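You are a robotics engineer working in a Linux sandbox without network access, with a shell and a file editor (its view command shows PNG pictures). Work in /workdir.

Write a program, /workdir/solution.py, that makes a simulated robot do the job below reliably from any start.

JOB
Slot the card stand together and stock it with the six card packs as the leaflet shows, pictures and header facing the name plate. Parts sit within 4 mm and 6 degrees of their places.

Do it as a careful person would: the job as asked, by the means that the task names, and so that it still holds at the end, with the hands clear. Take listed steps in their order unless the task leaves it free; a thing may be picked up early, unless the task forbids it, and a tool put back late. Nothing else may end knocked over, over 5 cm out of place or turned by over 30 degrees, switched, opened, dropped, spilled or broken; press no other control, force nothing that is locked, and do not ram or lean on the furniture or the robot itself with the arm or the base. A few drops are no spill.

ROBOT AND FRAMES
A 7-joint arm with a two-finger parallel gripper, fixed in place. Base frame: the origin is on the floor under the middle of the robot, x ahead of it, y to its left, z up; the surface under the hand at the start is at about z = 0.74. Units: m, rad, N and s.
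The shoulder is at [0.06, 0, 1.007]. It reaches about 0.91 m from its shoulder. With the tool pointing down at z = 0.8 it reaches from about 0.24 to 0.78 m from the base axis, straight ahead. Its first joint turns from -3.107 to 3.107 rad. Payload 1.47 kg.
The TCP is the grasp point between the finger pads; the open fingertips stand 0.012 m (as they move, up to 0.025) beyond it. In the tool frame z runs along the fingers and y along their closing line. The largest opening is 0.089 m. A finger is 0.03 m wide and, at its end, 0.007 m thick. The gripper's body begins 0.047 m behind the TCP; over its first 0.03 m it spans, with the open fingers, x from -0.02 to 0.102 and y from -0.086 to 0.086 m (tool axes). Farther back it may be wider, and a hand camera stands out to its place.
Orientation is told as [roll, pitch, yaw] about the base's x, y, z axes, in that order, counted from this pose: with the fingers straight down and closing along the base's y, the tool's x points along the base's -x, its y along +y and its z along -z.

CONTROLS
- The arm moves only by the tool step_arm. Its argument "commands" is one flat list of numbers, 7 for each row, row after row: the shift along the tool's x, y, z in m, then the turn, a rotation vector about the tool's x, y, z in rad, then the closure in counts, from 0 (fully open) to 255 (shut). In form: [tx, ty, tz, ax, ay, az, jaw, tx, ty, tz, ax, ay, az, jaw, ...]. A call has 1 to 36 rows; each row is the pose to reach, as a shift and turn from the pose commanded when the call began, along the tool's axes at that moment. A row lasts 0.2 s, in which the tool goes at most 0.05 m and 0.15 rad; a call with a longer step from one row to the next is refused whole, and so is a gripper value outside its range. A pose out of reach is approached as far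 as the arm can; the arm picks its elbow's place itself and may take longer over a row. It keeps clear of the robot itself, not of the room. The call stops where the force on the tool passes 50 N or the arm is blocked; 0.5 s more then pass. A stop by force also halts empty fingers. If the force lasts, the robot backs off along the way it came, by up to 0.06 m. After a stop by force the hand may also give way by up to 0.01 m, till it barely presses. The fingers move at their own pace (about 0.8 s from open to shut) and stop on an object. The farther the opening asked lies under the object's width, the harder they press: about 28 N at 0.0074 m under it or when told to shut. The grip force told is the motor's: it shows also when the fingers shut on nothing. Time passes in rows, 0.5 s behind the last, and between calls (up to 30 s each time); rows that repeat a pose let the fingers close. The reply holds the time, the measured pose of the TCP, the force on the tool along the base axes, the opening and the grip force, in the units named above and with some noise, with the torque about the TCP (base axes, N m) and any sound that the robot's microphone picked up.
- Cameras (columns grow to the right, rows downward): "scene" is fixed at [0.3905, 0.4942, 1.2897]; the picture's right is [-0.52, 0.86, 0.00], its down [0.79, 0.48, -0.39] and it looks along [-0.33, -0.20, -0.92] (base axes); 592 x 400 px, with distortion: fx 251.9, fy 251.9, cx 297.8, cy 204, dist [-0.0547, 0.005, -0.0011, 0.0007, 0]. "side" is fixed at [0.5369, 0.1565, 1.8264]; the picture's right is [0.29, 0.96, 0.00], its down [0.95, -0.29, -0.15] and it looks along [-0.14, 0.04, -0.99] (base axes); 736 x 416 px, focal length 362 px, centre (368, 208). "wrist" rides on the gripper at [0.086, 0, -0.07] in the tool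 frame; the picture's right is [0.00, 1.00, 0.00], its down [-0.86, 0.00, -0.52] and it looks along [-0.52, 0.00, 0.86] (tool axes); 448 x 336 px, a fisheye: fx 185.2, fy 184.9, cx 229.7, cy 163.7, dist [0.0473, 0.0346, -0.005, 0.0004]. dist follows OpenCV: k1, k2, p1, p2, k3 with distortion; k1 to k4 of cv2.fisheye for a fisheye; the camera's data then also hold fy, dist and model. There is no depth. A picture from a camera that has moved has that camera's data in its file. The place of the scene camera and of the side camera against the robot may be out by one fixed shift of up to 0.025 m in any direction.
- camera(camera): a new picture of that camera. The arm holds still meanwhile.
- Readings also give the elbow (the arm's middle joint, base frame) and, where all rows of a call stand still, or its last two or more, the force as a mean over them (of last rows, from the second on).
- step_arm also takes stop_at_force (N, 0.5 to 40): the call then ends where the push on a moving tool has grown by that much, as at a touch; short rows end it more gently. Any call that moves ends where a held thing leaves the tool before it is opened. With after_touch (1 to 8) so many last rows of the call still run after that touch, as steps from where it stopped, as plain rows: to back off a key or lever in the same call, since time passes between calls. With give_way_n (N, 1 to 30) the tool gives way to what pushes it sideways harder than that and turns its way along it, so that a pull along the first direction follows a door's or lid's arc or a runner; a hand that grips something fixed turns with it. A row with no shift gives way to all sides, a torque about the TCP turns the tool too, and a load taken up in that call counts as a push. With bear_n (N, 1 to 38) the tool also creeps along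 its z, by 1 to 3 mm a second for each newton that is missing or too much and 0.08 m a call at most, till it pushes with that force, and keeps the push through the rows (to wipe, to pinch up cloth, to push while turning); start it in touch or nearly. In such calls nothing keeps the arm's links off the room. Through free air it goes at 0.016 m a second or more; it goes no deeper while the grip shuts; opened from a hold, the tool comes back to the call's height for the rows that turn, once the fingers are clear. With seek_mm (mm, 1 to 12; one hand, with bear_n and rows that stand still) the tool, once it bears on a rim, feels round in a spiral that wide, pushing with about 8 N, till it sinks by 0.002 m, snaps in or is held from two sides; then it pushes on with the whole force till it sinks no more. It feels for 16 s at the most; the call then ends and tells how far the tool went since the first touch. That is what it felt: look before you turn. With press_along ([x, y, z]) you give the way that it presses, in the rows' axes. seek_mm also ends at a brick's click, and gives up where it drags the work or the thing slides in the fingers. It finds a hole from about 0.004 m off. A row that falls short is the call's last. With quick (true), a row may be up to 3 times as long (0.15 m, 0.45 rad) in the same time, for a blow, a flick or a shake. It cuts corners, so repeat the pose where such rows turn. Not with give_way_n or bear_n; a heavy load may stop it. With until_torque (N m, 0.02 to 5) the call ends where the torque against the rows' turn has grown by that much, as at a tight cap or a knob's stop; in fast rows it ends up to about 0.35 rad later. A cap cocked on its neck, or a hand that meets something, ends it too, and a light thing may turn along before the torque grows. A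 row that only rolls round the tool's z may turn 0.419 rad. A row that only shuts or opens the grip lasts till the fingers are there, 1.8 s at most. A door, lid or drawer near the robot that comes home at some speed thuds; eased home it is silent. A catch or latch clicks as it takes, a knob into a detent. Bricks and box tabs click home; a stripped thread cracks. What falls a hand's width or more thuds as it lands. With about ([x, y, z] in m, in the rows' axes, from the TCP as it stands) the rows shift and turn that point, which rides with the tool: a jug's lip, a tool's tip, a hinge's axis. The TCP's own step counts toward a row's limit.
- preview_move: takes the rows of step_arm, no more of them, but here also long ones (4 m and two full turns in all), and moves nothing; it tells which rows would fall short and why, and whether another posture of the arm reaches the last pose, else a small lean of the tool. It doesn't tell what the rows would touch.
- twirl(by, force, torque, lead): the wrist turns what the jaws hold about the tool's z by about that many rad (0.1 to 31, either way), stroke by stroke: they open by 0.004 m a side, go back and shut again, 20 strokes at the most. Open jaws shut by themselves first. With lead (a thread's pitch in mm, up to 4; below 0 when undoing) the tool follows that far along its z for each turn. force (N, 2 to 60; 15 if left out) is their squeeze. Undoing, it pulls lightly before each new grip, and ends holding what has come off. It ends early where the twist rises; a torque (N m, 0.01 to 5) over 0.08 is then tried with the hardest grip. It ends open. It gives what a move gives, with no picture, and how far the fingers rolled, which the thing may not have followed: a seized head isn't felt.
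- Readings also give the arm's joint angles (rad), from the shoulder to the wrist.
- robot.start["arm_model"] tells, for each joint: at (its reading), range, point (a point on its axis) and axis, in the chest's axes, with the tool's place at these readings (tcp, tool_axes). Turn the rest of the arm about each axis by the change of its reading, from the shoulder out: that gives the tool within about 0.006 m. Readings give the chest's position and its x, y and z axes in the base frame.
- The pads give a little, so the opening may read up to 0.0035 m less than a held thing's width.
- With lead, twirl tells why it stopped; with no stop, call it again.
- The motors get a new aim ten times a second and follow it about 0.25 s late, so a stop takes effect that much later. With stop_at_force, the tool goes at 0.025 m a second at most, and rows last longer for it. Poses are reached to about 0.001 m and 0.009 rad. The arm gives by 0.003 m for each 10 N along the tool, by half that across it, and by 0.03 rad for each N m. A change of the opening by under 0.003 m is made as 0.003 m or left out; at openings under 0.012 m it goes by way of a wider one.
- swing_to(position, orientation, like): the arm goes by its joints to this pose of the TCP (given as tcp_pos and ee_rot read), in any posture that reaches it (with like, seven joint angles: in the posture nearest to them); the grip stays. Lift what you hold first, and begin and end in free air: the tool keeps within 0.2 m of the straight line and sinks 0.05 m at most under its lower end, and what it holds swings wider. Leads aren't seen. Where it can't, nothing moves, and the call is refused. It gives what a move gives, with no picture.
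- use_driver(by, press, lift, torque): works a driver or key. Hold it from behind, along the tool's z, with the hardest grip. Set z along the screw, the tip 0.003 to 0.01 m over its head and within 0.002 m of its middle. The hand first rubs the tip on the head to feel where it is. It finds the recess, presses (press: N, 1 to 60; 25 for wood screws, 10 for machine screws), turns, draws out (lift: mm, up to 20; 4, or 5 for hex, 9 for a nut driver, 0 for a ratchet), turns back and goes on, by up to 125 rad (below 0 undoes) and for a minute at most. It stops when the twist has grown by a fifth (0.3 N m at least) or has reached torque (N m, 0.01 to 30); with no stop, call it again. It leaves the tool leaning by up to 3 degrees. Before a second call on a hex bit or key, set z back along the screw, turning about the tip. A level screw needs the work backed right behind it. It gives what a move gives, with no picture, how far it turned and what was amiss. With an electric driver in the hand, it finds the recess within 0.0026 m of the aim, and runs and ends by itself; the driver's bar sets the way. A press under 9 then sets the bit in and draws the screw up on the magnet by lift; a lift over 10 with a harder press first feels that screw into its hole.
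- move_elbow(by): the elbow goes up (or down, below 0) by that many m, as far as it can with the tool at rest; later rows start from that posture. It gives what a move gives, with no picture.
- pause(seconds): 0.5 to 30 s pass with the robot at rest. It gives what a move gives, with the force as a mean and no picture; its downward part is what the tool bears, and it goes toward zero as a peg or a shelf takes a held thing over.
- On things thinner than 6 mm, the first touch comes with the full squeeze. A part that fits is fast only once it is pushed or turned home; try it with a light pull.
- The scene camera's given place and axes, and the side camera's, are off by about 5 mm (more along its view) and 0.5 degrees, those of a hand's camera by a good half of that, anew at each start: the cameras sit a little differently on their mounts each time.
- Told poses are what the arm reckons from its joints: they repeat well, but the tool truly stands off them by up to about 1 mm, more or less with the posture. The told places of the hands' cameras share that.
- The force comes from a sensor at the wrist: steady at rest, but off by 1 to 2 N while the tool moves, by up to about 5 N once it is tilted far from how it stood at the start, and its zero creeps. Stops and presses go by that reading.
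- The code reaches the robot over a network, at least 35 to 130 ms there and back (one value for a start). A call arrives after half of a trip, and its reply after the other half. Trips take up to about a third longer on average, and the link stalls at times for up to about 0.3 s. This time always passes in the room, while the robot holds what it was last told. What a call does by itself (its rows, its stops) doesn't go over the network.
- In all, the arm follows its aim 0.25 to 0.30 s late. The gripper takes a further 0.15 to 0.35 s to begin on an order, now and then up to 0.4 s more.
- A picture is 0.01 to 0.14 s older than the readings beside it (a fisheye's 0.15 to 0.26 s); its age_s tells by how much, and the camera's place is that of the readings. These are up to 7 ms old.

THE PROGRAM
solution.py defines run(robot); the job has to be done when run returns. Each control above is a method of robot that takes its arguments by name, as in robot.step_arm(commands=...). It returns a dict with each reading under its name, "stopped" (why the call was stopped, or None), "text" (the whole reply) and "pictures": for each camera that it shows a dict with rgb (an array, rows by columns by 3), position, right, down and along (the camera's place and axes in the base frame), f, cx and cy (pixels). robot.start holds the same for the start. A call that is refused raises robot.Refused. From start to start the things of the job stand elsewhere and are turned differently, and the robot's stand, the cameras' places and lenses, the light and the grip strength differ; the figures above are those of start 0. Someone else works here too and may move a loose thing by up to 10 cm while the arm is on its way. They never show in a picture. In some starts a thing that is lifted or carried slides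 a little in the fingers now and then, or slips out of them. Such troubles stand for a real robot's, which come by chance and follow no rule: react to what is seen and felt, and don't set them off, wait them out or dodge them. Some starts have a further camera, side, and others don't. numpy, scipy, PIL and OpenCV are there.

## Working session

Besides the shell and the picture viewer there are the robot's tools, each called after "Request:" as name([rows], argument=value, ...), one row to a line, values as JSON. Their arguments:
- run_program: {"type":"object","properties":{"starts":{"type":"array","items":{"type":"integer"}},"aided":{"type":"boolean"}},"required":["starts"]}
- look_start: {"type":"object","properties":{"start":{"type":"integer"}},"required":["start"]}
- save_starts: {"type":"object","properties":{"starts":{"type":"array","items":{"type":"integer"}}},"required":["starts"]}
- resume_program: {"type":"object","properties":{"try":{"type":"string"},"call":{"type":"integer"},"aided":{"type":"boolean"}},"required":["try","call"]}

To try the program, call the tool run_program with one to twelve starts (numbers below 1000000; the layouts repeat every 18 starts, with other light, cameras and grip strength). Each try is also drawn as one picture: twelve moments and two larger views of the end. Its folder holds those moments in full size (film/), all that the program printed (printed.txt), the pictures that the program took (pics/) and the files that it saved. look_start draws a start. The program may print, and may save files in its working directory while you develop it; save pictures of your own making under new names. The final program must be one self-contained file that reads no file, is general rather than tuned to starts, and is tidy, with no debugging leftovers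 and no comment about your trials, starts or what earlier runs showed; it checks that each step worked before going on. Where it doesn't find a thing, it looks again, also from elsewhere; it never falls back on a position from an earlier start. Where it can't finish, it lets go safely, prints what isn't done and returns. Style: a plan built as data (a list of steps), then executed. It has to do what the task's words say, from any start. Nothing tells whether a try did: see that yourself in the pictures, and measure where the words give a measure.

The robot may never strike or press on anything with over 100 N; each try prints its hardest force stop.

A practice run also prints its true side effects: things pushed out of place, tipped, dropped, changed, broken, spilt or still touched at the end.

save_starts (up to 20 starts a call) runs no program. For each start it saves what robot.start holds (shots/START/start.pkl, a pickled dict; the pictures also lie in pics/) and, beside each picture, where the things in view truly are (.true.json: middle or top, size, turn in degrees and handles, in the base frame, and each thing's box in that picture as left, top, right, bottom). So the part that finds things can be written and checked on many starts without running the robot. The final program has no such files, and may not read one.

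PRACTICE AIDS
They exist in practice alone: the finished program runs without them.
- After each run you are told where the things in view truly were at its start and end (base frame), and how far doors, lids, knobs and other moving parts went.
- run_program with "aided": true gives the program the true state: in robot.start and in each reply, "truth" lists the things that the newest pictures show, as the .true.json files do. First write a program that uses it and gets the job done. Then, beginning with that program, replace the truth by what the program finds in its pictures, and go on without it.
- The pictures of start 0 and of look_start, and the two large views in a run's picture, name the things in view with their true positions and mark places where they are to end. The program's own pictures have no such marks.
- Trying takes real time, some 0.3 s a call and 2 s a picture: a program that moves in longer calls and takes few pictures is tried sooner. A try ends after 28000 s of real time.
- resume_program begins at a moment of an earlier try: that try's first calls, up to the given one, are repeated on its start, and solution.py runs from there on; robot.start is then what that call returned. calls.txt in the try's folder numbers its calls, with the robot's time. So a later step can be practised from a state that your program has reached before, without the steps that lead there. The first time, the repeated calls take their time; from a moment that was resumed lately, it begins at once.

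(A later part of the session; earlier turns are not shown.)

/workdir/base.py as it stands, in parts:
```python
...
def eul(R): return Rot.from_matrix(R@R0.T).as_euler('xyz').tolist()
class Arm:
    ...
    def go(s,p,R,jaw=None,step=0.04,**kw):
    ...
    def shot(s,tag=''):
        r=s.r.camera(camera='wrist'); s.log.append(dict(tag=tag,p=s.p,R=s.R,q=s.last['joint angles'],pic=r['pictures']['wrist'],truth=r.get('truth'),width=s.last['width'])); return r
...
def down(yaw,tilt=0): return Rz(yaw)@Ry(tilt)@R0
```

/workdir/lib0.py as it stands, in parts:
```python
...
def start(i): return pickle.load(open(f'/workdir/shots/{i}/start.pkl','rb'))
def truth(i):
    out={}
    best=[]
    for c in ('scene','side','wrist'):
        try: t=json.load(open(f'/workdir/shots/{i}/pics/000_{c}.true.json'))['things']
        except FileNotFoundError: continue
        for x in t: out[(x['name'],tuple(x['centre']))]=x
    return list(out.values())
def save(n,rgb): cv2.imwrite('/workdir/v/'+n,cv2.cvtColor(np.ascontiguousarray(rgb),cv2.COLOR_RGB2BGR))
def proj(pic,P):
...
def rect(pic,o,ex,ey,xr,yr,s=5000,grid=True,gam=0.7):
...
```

View /workdir/v/s.png

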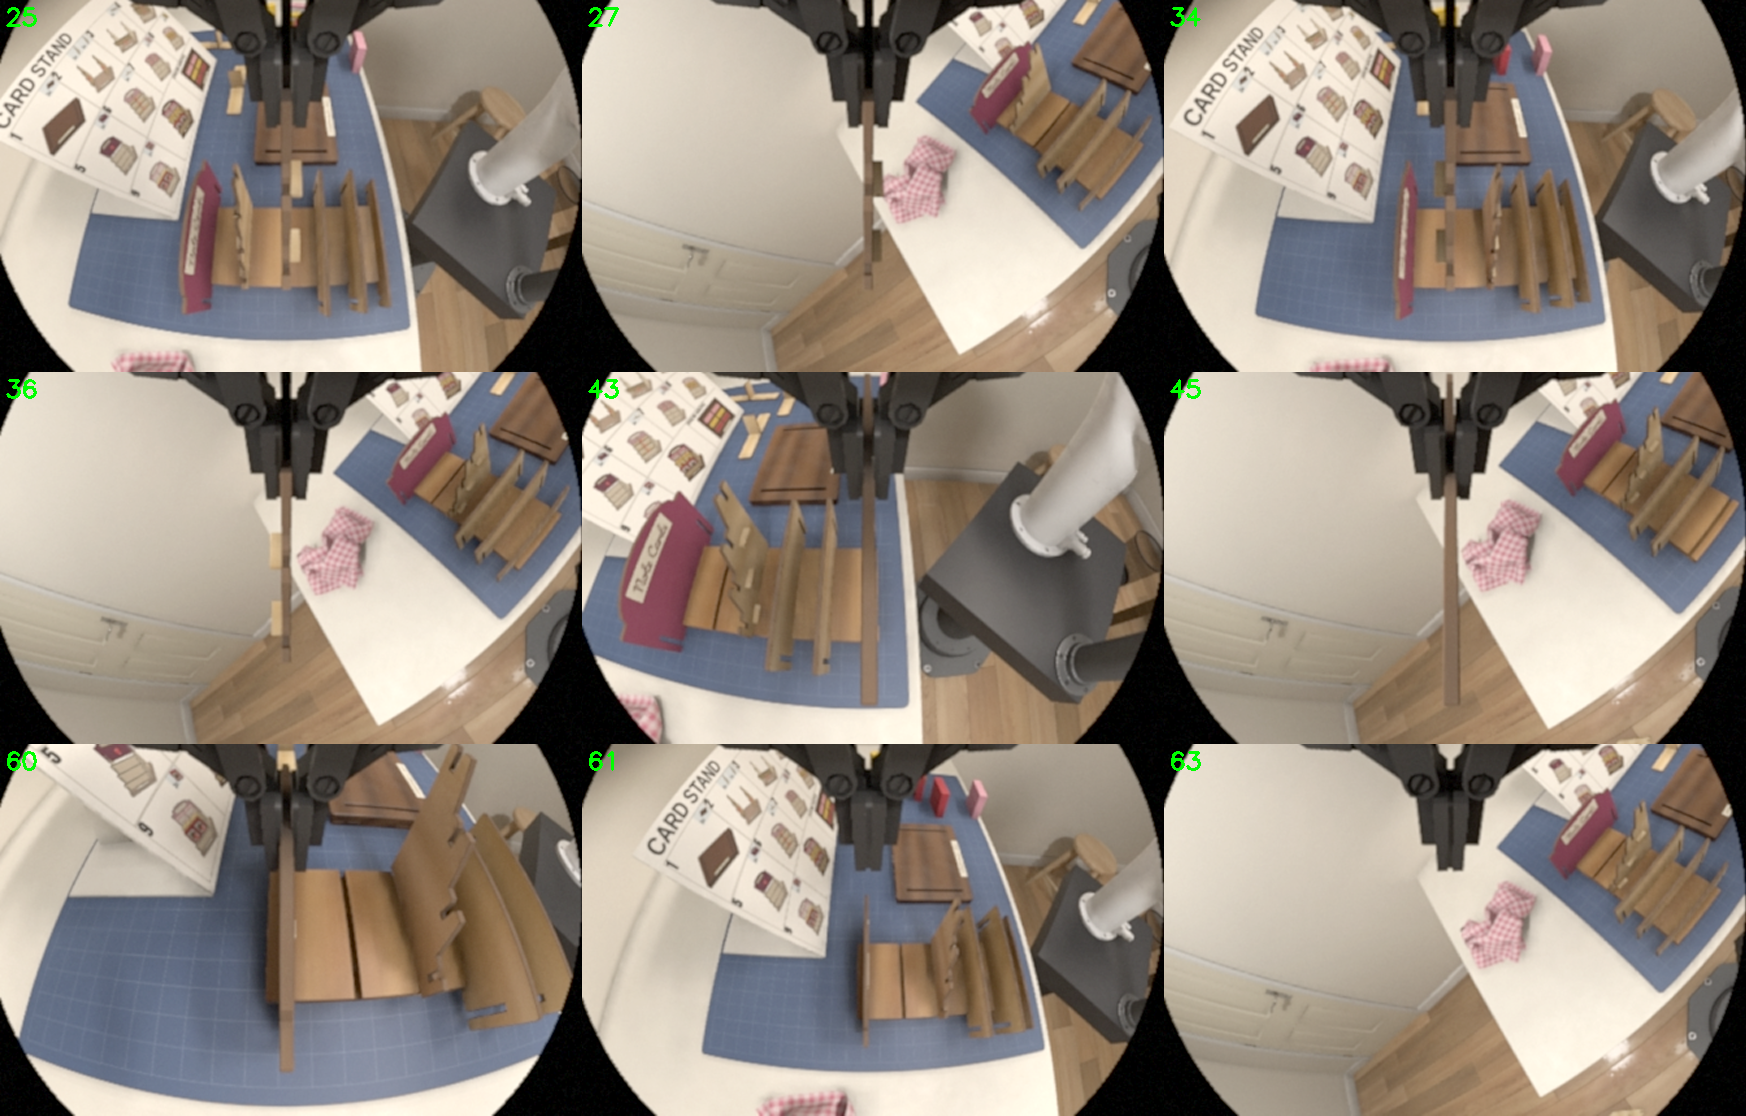

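View /workdir/runs/006_start3/film.png

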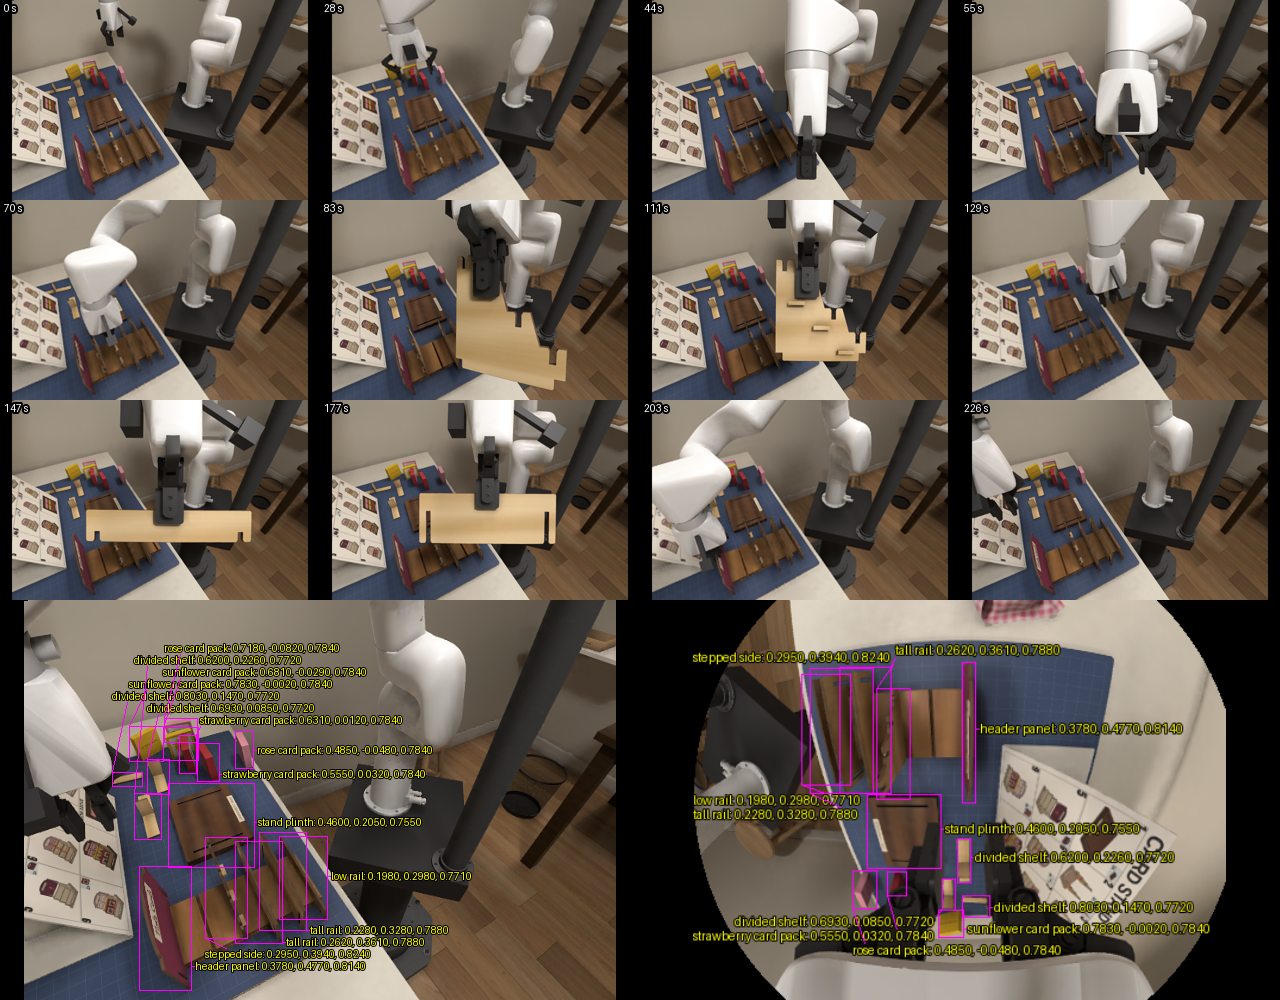

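```bash
cd /workdir; cat base.py > solution.py; cat >> solution.py <<'E'
def run(robot):
    print(robot.start.keys())
    D=np.radians
    s=np.sqrt(.5); ex=np.array([s,-s,0]); n=np.array([s,s,0]); ez=np.array([0,0,1.])
    o=np.array([0.1982,0.2970,0.752])
    p=o+.195*n+.019*ex+.116*ez; R=down(D(-45))
    r=robot.swing_to(position=list(p+0.19*ez),orientation=eul(R)); print(p+0.19*ez,r['text'])
    for k in range(2): r=robot.pause(seconds=0.5); print(r['text'][:200], r.get('sound'))
E
```

```text
(no output)
```

Request:
resume_program(try="runs/006_start3", call=106, aided=true)

```text
start 3: the program ran to its end; ended at 120 s after 3 calls; force stops 0; side effects: stand side right on the floor; picture: runs/007_start3/film.png
truly, at the start (base frame, m): stand plinth middle [0.46, 0.205, 0.755], turned -45.0 degrees; stepped side middle [0.295, 0.393, 0.824], turned -135.0 degrees; stepped side middle [0.338, 0.437, 0.824], turned -135.0 degrees; low rail middle [0.198, 0.297, 0.771], turned -45.0 degrees; tall rail middle [0.23, 0.329, 0.788], turned -45.0 degrees; tall rail middle [0.262, 0.361, 0.788], turned -45.0 degrees; header panel middle [0.375, 0.474, 0.814], turned -45.0 degrees; divided shelf middle [0.693, 0.085, 0.772], turned -45.0 degrees; strawberry card pack middle [0.555, 0.032, 0.784], turned -42.0 degrees; strawberry card pack middle [0.631, 0.012, 0.784], turned -53.0 degrees; divided shelf middle [0.803, 0.147, 0.772], turned -142.0 degrees; sunflower card pack middle [0.783, -0.002, 0.784], turned 73.0 degrees; sunflower card pack middle [0.681, -0.029, 0.784], turned -131.0 degrees; divided shelf middle [0.62, 0.226, 0.772], turned 136.0 degrees; rose card pack middle [0.485, -0.048, 0.784], turned -49.0 degrees;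 rose card pack middle [0.718, -0.082, 0.784], turned -145.0 degrees
truly, at the end (base frame, m): stand plinth middle [0.46, 0.205, 0.755], turned -45.0 degrees; stepped side middle [0.295, 0.394, 0.824], turned -135.0 degrees; stepped side middle [-0.448, 0.407, 0.006], turned -115.0 degrees; low rail middle [0.198, 0.297, 0.771], turned -45.0 degrees; tall rail middle [0.23, 0.329, 0.788], turned -45.0 degrees; tall rail middle [0.262, 0.361, 0.788], turned -45.0 degrees; header panel middle [0.375, 0.474, 0.814], turned -45.0 degrees; divided shelf middle [0.693, 0.085, 0.772], turned -45.0 degrees; strawberry card pack middle [0.555, 0.032, 0.784], turned -42.0 degrees; strawberry card pack middle [0.631, 0.012, 0.784], turned -53.0 degrees; divided shelf middle [0.803, 0.147, 0.772], turned -142.0 degrees; sunflower card pack middle [0.783, -0.002, 0.784], turned 73.0 degrees; sunflower card pack middle [0.681, -0.029, 0.784], turned -131.0 degrees; divided shelf middle [0.62, 0.226, 0.772], turned 136.0 degrees; rose card pack middle [0.485, -0.048, 0.784], turned -49.0 degrees; rose card pack middle [0.718, -0.082, 0.784], turned -145.0 degrees
dict_keys(['stopped', 'text', 't', 'tcp_pos', 'ee_rot', 'ft_force', 'wrist_torque', 'width', 'grip_force', 'joint angles', 'elbow', 'chest position', 'chest axes', 'taken', 'truth', 'pictures', 'arm_model'])
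[0.34952085 0.42145079 1.058     ] t: 117.5
tcp_pos: [0.2756, 0.4622, 1.0989]
ee_rot: [0.188, 0.124, -0.6]
ft_force: [2.6, 1.1, -2.4]
wrist_torque: [-0.14, 0.19, 0.05]
width: 0.0
grip_force: 19.2
joint angles: [1.283, -0.065, -0.182, 1.794, 0.089, 1.206, -1.452]
elbow: [0.0791, 0.0289, 1.3033]
chest position: [0.0011, 0.0006, 1.0069]
chest axes: [[1.0, -0.0005, -0.0006], [0.0005, 1.0, -0.0003], [0.0006, 0.0003, 1.0]]
heard: thud
stopped: the held thing left the tool; the commanded pose is now the measured one
t: 118.6
tcp_pos: [0.2717, 0.4633, 1.0997]
ee_rot: [0.192, 0.135, -0.587]
ft_force: [0.1, -0.2, -0.4]
mean force: [-0.14, -0.11, -0.02]
wrist_torque: [0.03, 0.03, -0.02]
width: 0.0
grip_force: 19.2
jo None
t: 119.7
tcp_pos: [0.2717, 0.4633, 1.0997]
ee_rot: [0.192, 0.135, -0.587]
ft_force: [0.0, 0.0, -0.4]
mean force: [0.2, 0.05, -0.27]
wrist_torque: [0.0, 0.01, -0.02]
width: 0.0
grip_force: 18.9
joint a None
```

```bash
cd /workdir; cat base.py > solution.py; cat >> solution.py <<'E'
def run(robot):
    a=Arm(robot); a.jaw=255
    D=np.radians
    s=np.sqrt(.5); ex=np.array([s,-s,0]); n=np.array([s,s,0]); ez=np.array([0,0,1.])
    o=np.array([0.1982,0.2970,0.752])
    p=o+.195*n+.019*ex+.116*ez; R=down(D(-45))
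    print(a.p,a.last['width'])
    r=a.go(p+0.19*ez,R,step=0.015); print(r['t'],r['width'],r['stopped'])
    a.shot('x')
    pickle.dump(a.log,open('log.pkl','wb'))
E
```

```text
(no output)
```

Request:
resume_program(try="runs/006_start3", call=106, aided=true)

```text
start 3: the program ran to its end; ended at 121 s after 2 calls; force stops 0; side effects: stand side right is still touched; picture: runs/008_start3/film.png
truly, at the start (base frame, m): stand plinth middle [0.46, 0.205, 0.755], turned -45.0 degrees; stepped side middle [0.295, 0.393, 0.824], turned -135.0 degrees; stepped side middle [0.338, 0.437, 0.824], turned -135.0 degrees; low rail middle [0.198, 0.297, 0.771], turned -45.0 degrees; tall rail middle [0.23, 0.329, 0.788], turned -45.0 degrees; tall rail middle [0.262, 0.361, 0.788], turned -45.0 degrees; header panel middle [0.375, 0.474, 0.814], turned -45.0 degrees; divided shelf middle [0.693, 0.085, 0.772], turned -45.0 degrees; strawberry card pack middle [0.555, 0.032, 0.784], turned -42.0 degrees; strawberry card pack middle [0.631, 0.012, 0.784], turned -53.0 degrees; divided shelf middle [0.803, 0.147, 0.772], turned -142.0 degrees; sunflower card pack middle [0.783, -0.002, 0.784], turned 73.0 degrees; sunflower card pack middle [0.681, -0.029, 0.784], turned -131.0 degrees; divided shelf middle [0.62, 0.226, 0.772], turned 136.0 degrees; rose card pack middle [0.485, -0.048, 0.784], turned -49.0 degrees; rose card pack middle [0.718, -0.082, 0.784], turned -145.0 degrees
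truly, at the end (base frame, m): stand plinth middle [0.46, 0.205, 0.755], turned -45.0 degrees; stepped side middle [0.295, 0.394, 0.824], turned -135.0 degrees; stepped side middle [0.337, 0.438, 1.015], turned -135.0 degrees; low rail middle [0.198, 0.297, 0.771], turned -45.0 degrees; tall rail middle [0.23, 0.329, 0.788], turned -45.0 degrees; tall rail middle [0.262, 0.361, 0.788], turned -45.0 degrees; header panel middle [0.375, 0.474, 0.814], turned -45.0 degrees; divided shelf middle [0.693, 0.085, 0.772], turned -45.0 degrees; strawberry card pack middle [0.555, 0.032, 0.784], turned -42.0 degrees; strawberry card pack middle [0.631, 0.012, 0.784], turned -53.0 degrees; divided shelf middle [0.803, 0.147, 0.772], turned -142.0 degrees; sunflower card pack middle [0.783, -0.002, 0.784], turned 73.0 degrees; sunflower card pack middle [0.681, -0.029, 0.784], turned -131.0 degrees; divided shelf middle [0.62, 0.226, 0.772], turned 136.0 degrees; rose card pack middle [0.485, -0.048, 0.784], turned -49.0 degrees; rose card pack middle [0.718, -0.082, 0.784], turned -145.0 degrees
[0.0967 0.4775 1.2012] 0.0049
120.7 0.0049 None
```

```bash
cd /workdir; cat > meas.py <<'E'
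from lib0 import *
from scipy.optimize import least_squares
from scipy.ndimage import map_coordinates
from scipy.spatial.transform import Rotation as Rot
L=pickle.load(open('runs/006_start3/log.pkl','rb'))
ims=[]
for i,zr in ((28,(-0.125,0.035)),(37,(-0.125,0.035))):
    l=L[i]; R=l['R']
    ims.append(rect(l['pic'],l['p']+R[:,1]*0.0025,-R[:,0],-R[:,2],(-0.09,0.1),(zr[0]-0.02,zr[1]+0.01),5000,gam=1.5))
a=np.hstack(ims); ims=[]
for i in (46,55):
    l=L[i]; R=l['R']
    ims.append(rect(l['pic'],l['p']+R[:,1]*0.0025,-R[:,0],-R[:,2],(-0.11,0.12),(-0.095,0.01),4130,gam=1.5))
b=np.hstack(ims)
save('s.png',np.vstack([a[:,:1900],b[:,:1900]]))
E
python3 meas.py
```

```text
(no output)
```

View /workdir/v/s.png

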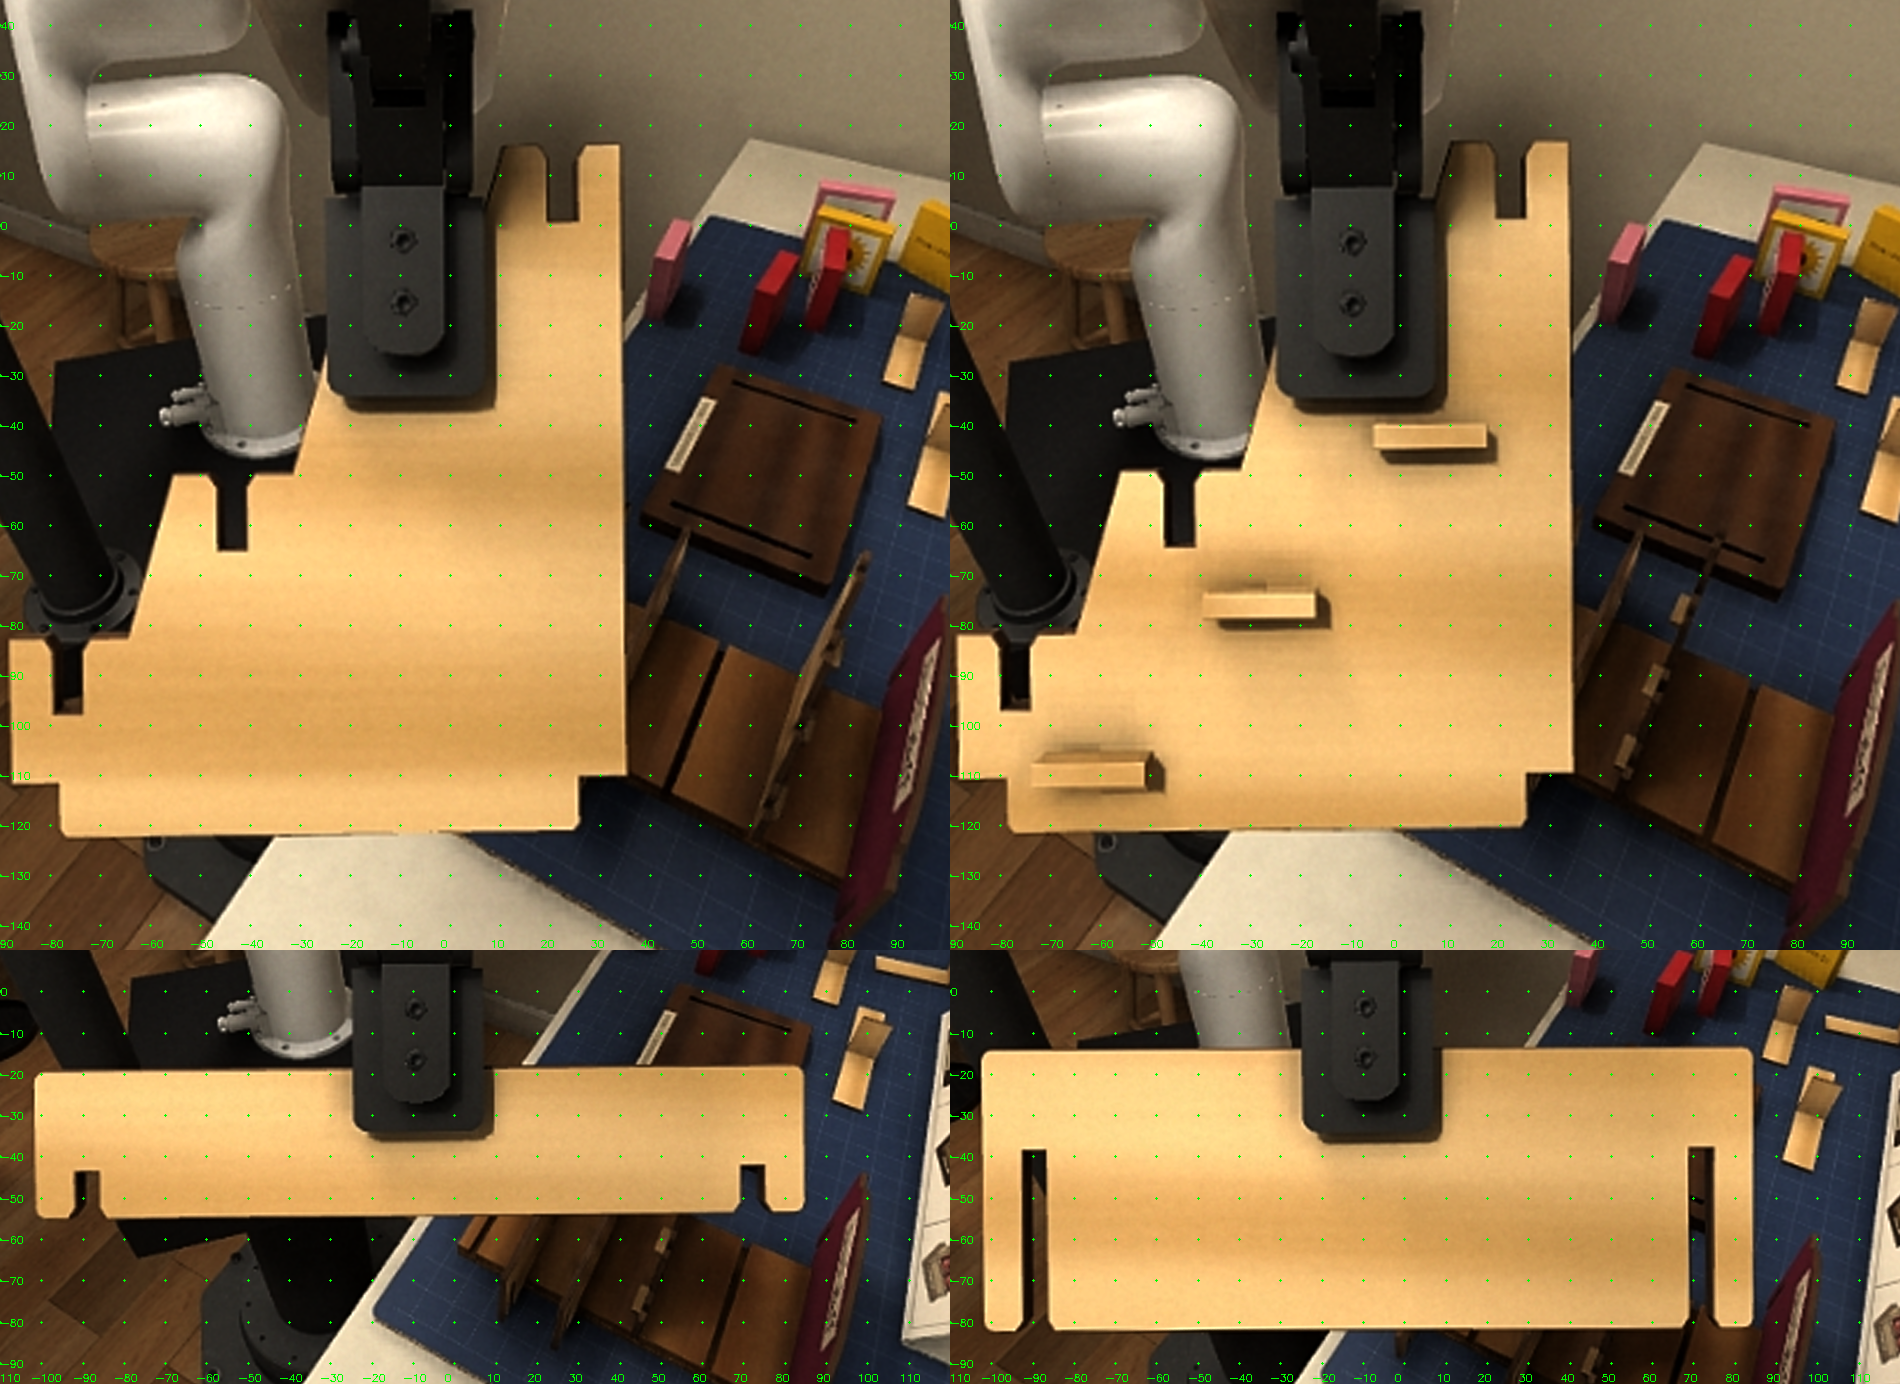

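```bash
cd /workdir; cat > meas.py <<'E'
from lib0 import *
from scipy.optimize import least_squares
from scipy.ndimage import map_coordinates, gaussian_filter
from scipy.spatial.transform import Rotation as Rot
L=pickle.load(open('runs/006_start3/log.pkl','rb'))
def side(q):
    g=dict(q); P=[(-g['tab'],0),(g['tab'],0),(g['tab'],g['sh']),(65,g['sh']),(65,144)]
    for k in (3,2,1,0):
        c=g['c%d'%k]; t=144 if k==3 else g['t%d'%k]; w=g['w']/2; ch=g['ch']; cv=g['cv']; b=t-g['d']
        if k<3: P+=[(c+g['r1'],t)]
        P+=[(c+w+ch,t),(c+w,t-cv),(c+w,b),(c-w,b),(c-w,t-cv),(c-w-ch,t)]
        P+=[(c-g['r0'],t)] if k else [(-65,t)]
    return np.array(P+[(-65,g['sh']),(-g['tab'],g['sh'])])
def rail(H):
    def f(g):
        P=[(98,0),(98,H),(-98,H),(-98,0)]
        for c in (-g['c'],g['c']):
            w=g['w']/2; P+=[(c-w-g['ch'],0),(c-w,g['cv']),(c-w,g['d']),(c+w,g['d']),(c+w,g['cv']),(c+w+g['ch'],0)]
        return np.array(P)
    return f
def fit(i,f,g,o,skip,fixed=()):
    l=L[i]; R=l['R']; pic=l['pic']; im=gaussian_filter(pic['rgb'][...,0].astype(float),0.5)
    B=np.array([-R[:,0],-R[:,2],R[:,1]]); O=l['p']+R[:,1]*0.011+(o[0]*B[0]+o[1]*B[1])/1000
    keys=[k for k in g if k not in fixed]
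    def pts(x,idx,t):
        gg={**g,**dict(zip(keys,x[6:]))}; P=f(gg); Q=np.roll(P,-1,0); X=P[idx]+(Q-P)[idx]*t[:,None]; Y=X+(Q-P)[idx]*0.01
        M=Rot.from_rotvec(x[3:6]/100).as_matrix()
        w=lambda X: proj(pic,O+(np.c_[X,0*X[:,0]]@M.T+x[:3])@B/1000)
        a=w(X); d=w(Y)-a; d/=np.linalg.norm(d,axis=1)[:,None]; return a,np.c_[d[:,1],-d[:,0]],X
    x=np.r_[np.zeros(6),[g[k] for k in keys]].astype(float)
    P=f(g); ln=np.linalg.norm(np.roll(P,-1,0)-P,axis=1); idx=[];t=[]
    for k,s in enumerate(ln):
        u=np.arange(1.2,s-1.2,0.5) if s>4 else np.array([s/2]); idx+=[k]*len(u); t+=list(u/s)
    idx=np.array(idx); t=np.array(t); a,n,X=pts(x,idx,t); m=~skip(X); idx=idx[m]; t=t[m]
    for rad in (8,6,4,3,2,2,2):
        a,n,X=pts(x,idx,t); s=np.arange(-rad,rad+.01,.1); U=a[:,None]+s[None,:,None]*n[:,None]
        v=map_coordinates(im,[U[...,1],U[...,0]],order=3); gr=np.gradient(v,axis=1); gr*=np.sign(gr.sum()); k=gr.argmax(1); e=a+s[k,None]*n; ok=gr.max(1)>1.5
        def res(y): return np.r_[((pts(y,idx,t)[0]-e)*n).sum(1)[ok],(y[6:]-x[6:])*(5 if rad>3 else 0.01)]
        r=least_squares(res,x,loss='soft_l1',f_scale=0.15); x=r.x
    print(i,x[:6].round(2),{k:round(float(v),2) for k,v in zip(keys,x[6:])},np.median(abs(r.fun)).round(3))
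g=dict(tab=55,sh=11.5,c0=-52.5,c1=-17.5,c2=17.5,c3=52.5,t0=42,t1=76,t2=110,w=6.2,ch=1.5,cv=3,d=16,r0=12,r1=13)
for i in (28,37): fit(i,side,g,(-27.5,-127),lambda X:(X[:,0]>-1)&(X[:,0]<42)&(X[:,1]>88),('c2','t2'))
fit(46,rail(38),dict(c=85,w=6.2,ch=1.5,cv=3,d=12),(-9.5,-56.5),lambda X:(abs(X[:,0])<22)&(X[:,1]>10))
fit(55,rail(72),dict(c=85,w=6.2,ch=1.5,cv=3,d=46),(-9.5,-86),lambda X:(abs(X[:,0])<22)&(X[:,1]>10))
E
python3 meas.py
python3 -c "
from lib0 import *
L=pickle.load(open('runs/006_start3/log.pkl','rb'))
ims=[]
for i,ax in ((16,0),(17,1),(18,1),(19,1),(20,1)):
    l=L[i]; R=l['R']; print(l['width'])
    ims.append(rect(l['pic'],l['p']+0.009*l['pic']['along'],-R[:,ax],-R[:,2],(-0.125,0.075) if ax==0 else (-0.1,0.08),(-0.045,0.20 if i<18 else 0.08),3400,gam=0.5))
a=np.hstack(ims[:2]); b=np.hstack(ims[2:])
o=np.zeros((a.shape[0]+b.shape[0],b.shape[1],3),np.uint8); o[:a.shape[0],:a.shape[1]]=a; o[a.shape[0]:]=b
save('s.png',o)
"
```

```text
28 [ -3.92  -3.02  -0.7   -5.91 -10.11   0.78] {'tab': 55.66, 'sh': 112.38, 'c0': -48.35, 'c1': -14.96, 'c3': 54.31, 't0': 47.99, 't1': 80.66, 'w': 8.63, 'ch': 1.43, 'cv': -216.09, 'd': 14.99, 'r0': 8.6, 'r1': 15.88} 0.094
37 [ -6.32  -0.97   4.24 -34.42 -18.5   -2.56] {'tab': 46.5, 'sh': 44.8, 'c0': -51.26, 'c1': -12.44, 'c3': 55.22, 't0': 31.64, 't1': 66.5, 'w': 14.2, 'ch': 47.96, 'cv': -357.8, 'd': 0.59, 'r0': 23.45, 'r1': 11.39} 0.105
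46 [ 1.97  3.88 -2.45 39.78  1.52  0.33] {'c': 111.43, 'w': -0.76, 'ch': -69.51, 'cv': 80.8, 'd': 131.87} 0.195
55 [ 0.4   2.59 -1.39  7.73 -1.03 -0.22] {'c': 89.17, 'w': 9.52, 'ch': -2.73, 'cv': 152.62, 'd': 312.26} 1.24
0.0
0.0889
0.0476
0.0189
0.0
```

View /workdir/v/s.png

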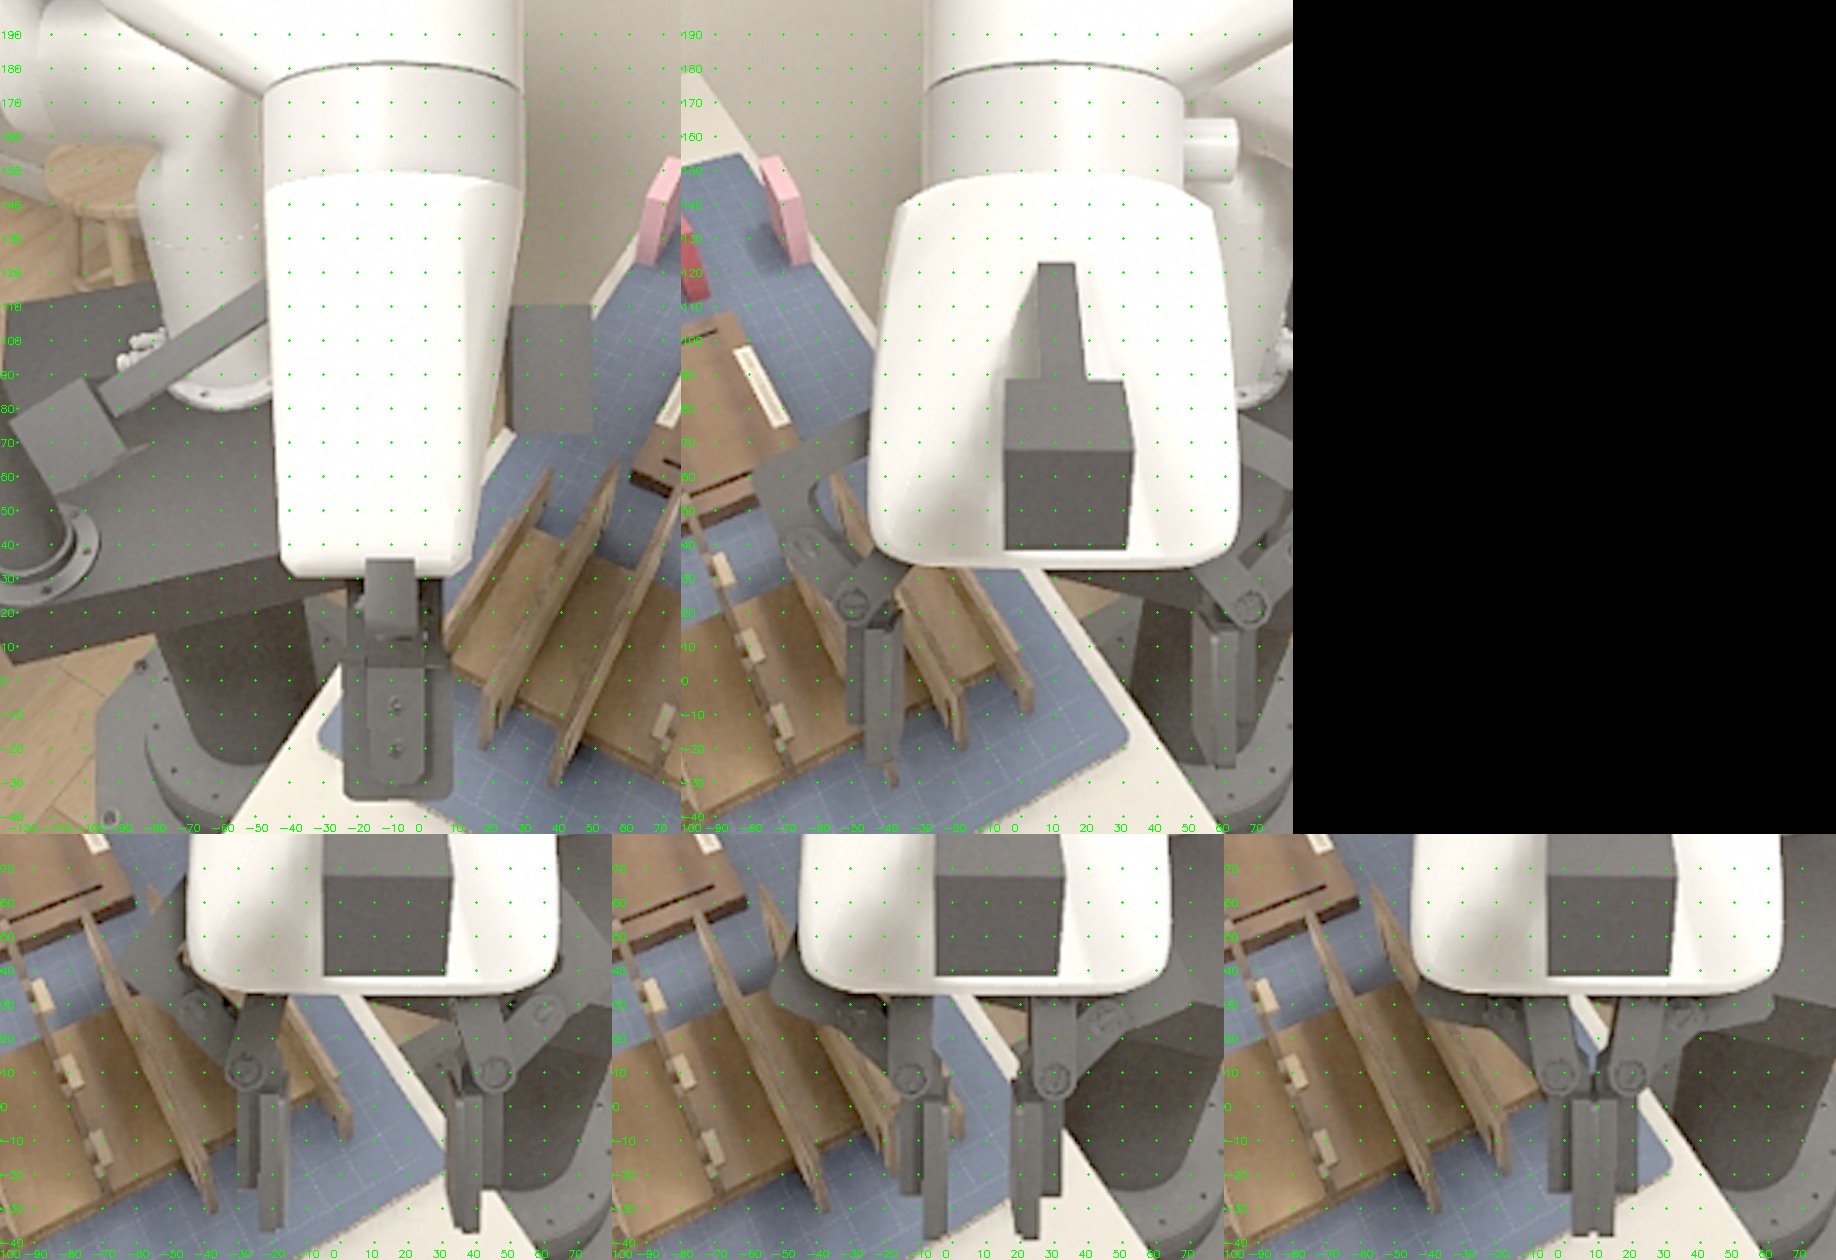

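```bash
cd /workdir; sed -i 's/R\[:,1\]\*0.011/R[:,1]*(-0.007)/; s/gr\*=np.sign(gr.sum()); /gr*=np.sign(gr[:,len(s)\/\/4:-len(s)\/\/4].sum()); /' meas.py; python3 meas.py
```

```text
28 [-0.07  0.48 -1.17  2.19  0.08  1.48] {'tab': 54.95, 'sh': 11.49, 'c0': -53.64, 'c1': -18.28, 'c3': 45.67, 't0': 42.24, 't1': 76.57, 'w': 2.96, 'ch': -57.16, 'cv': 41.34, 'd': 16.05, 'r0': 11.29, 'r1': 13.88} 0.101
37 [-0.7   1.49 -0.83  1.5  -0.22  1.18] {'tab': 54.94, 'sh': 11.39, 'c0': -52.87, 'c1': -17.57, 'c3': 52.83, 't0': 41.88, 't1': 76.19, 'w': 6.4, 'ch': 0.08, 'cv': 7.28, 'd': 15.93, 'r0': 12.28, 'r1': 13.08} 0.103
46 [ 1.29 -0.43 -1.26  6.22  1.7   0.57] {'c': 85.2, 'w': 6.48, 'ch': -49.38, 'cv': 45.06, 'd': 12.5} 0.147
55 [ 0.3   0.83 -0.98  3.04  0.19  0.4 ] {'c': 85.11, 'w': 6.45, 'ch': 0.69, 'cv': 3.73, 'd': 46.62} 0.199
```

```bash
cd /workdir
python3 -c "
from lib0 import *
import os
ims=[start(i)['pictures']['side']['rgb'] for i in (4,13,16,5)]
a=np.vstack([np.hstack(ims[:2]),np.hstack(ims[2:])])
out=[]
for i in sorted(map(int,os.listdir('shots'))):
    s=start(i); T=truth(i); lr=[t for t in T if t['name']=='low rail'][0]; y=np.radians(lr['yaw'])
    ex=np.array([np.cos(y),np.sin(y),0]); n=np.array([-ex[1],ex[0],0]); up=n*0.5+np.array([0,0,.866])
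    o=np.array(lr['centre'][:2]+[0.746])+ex*0.24+n*0.265
    out.append(rect(s['pictures']['side'],o,ex,up,(-0.2,0.2),(-0.04,0.34),368,grid=False)[:139,:147])
b=np.vstack([np.hstack(out[k:k+10]) for k in (0,10,20)])
save('s.png',np.vstack([a[:,:1470],b]))
"
```

```text
(no output)
```

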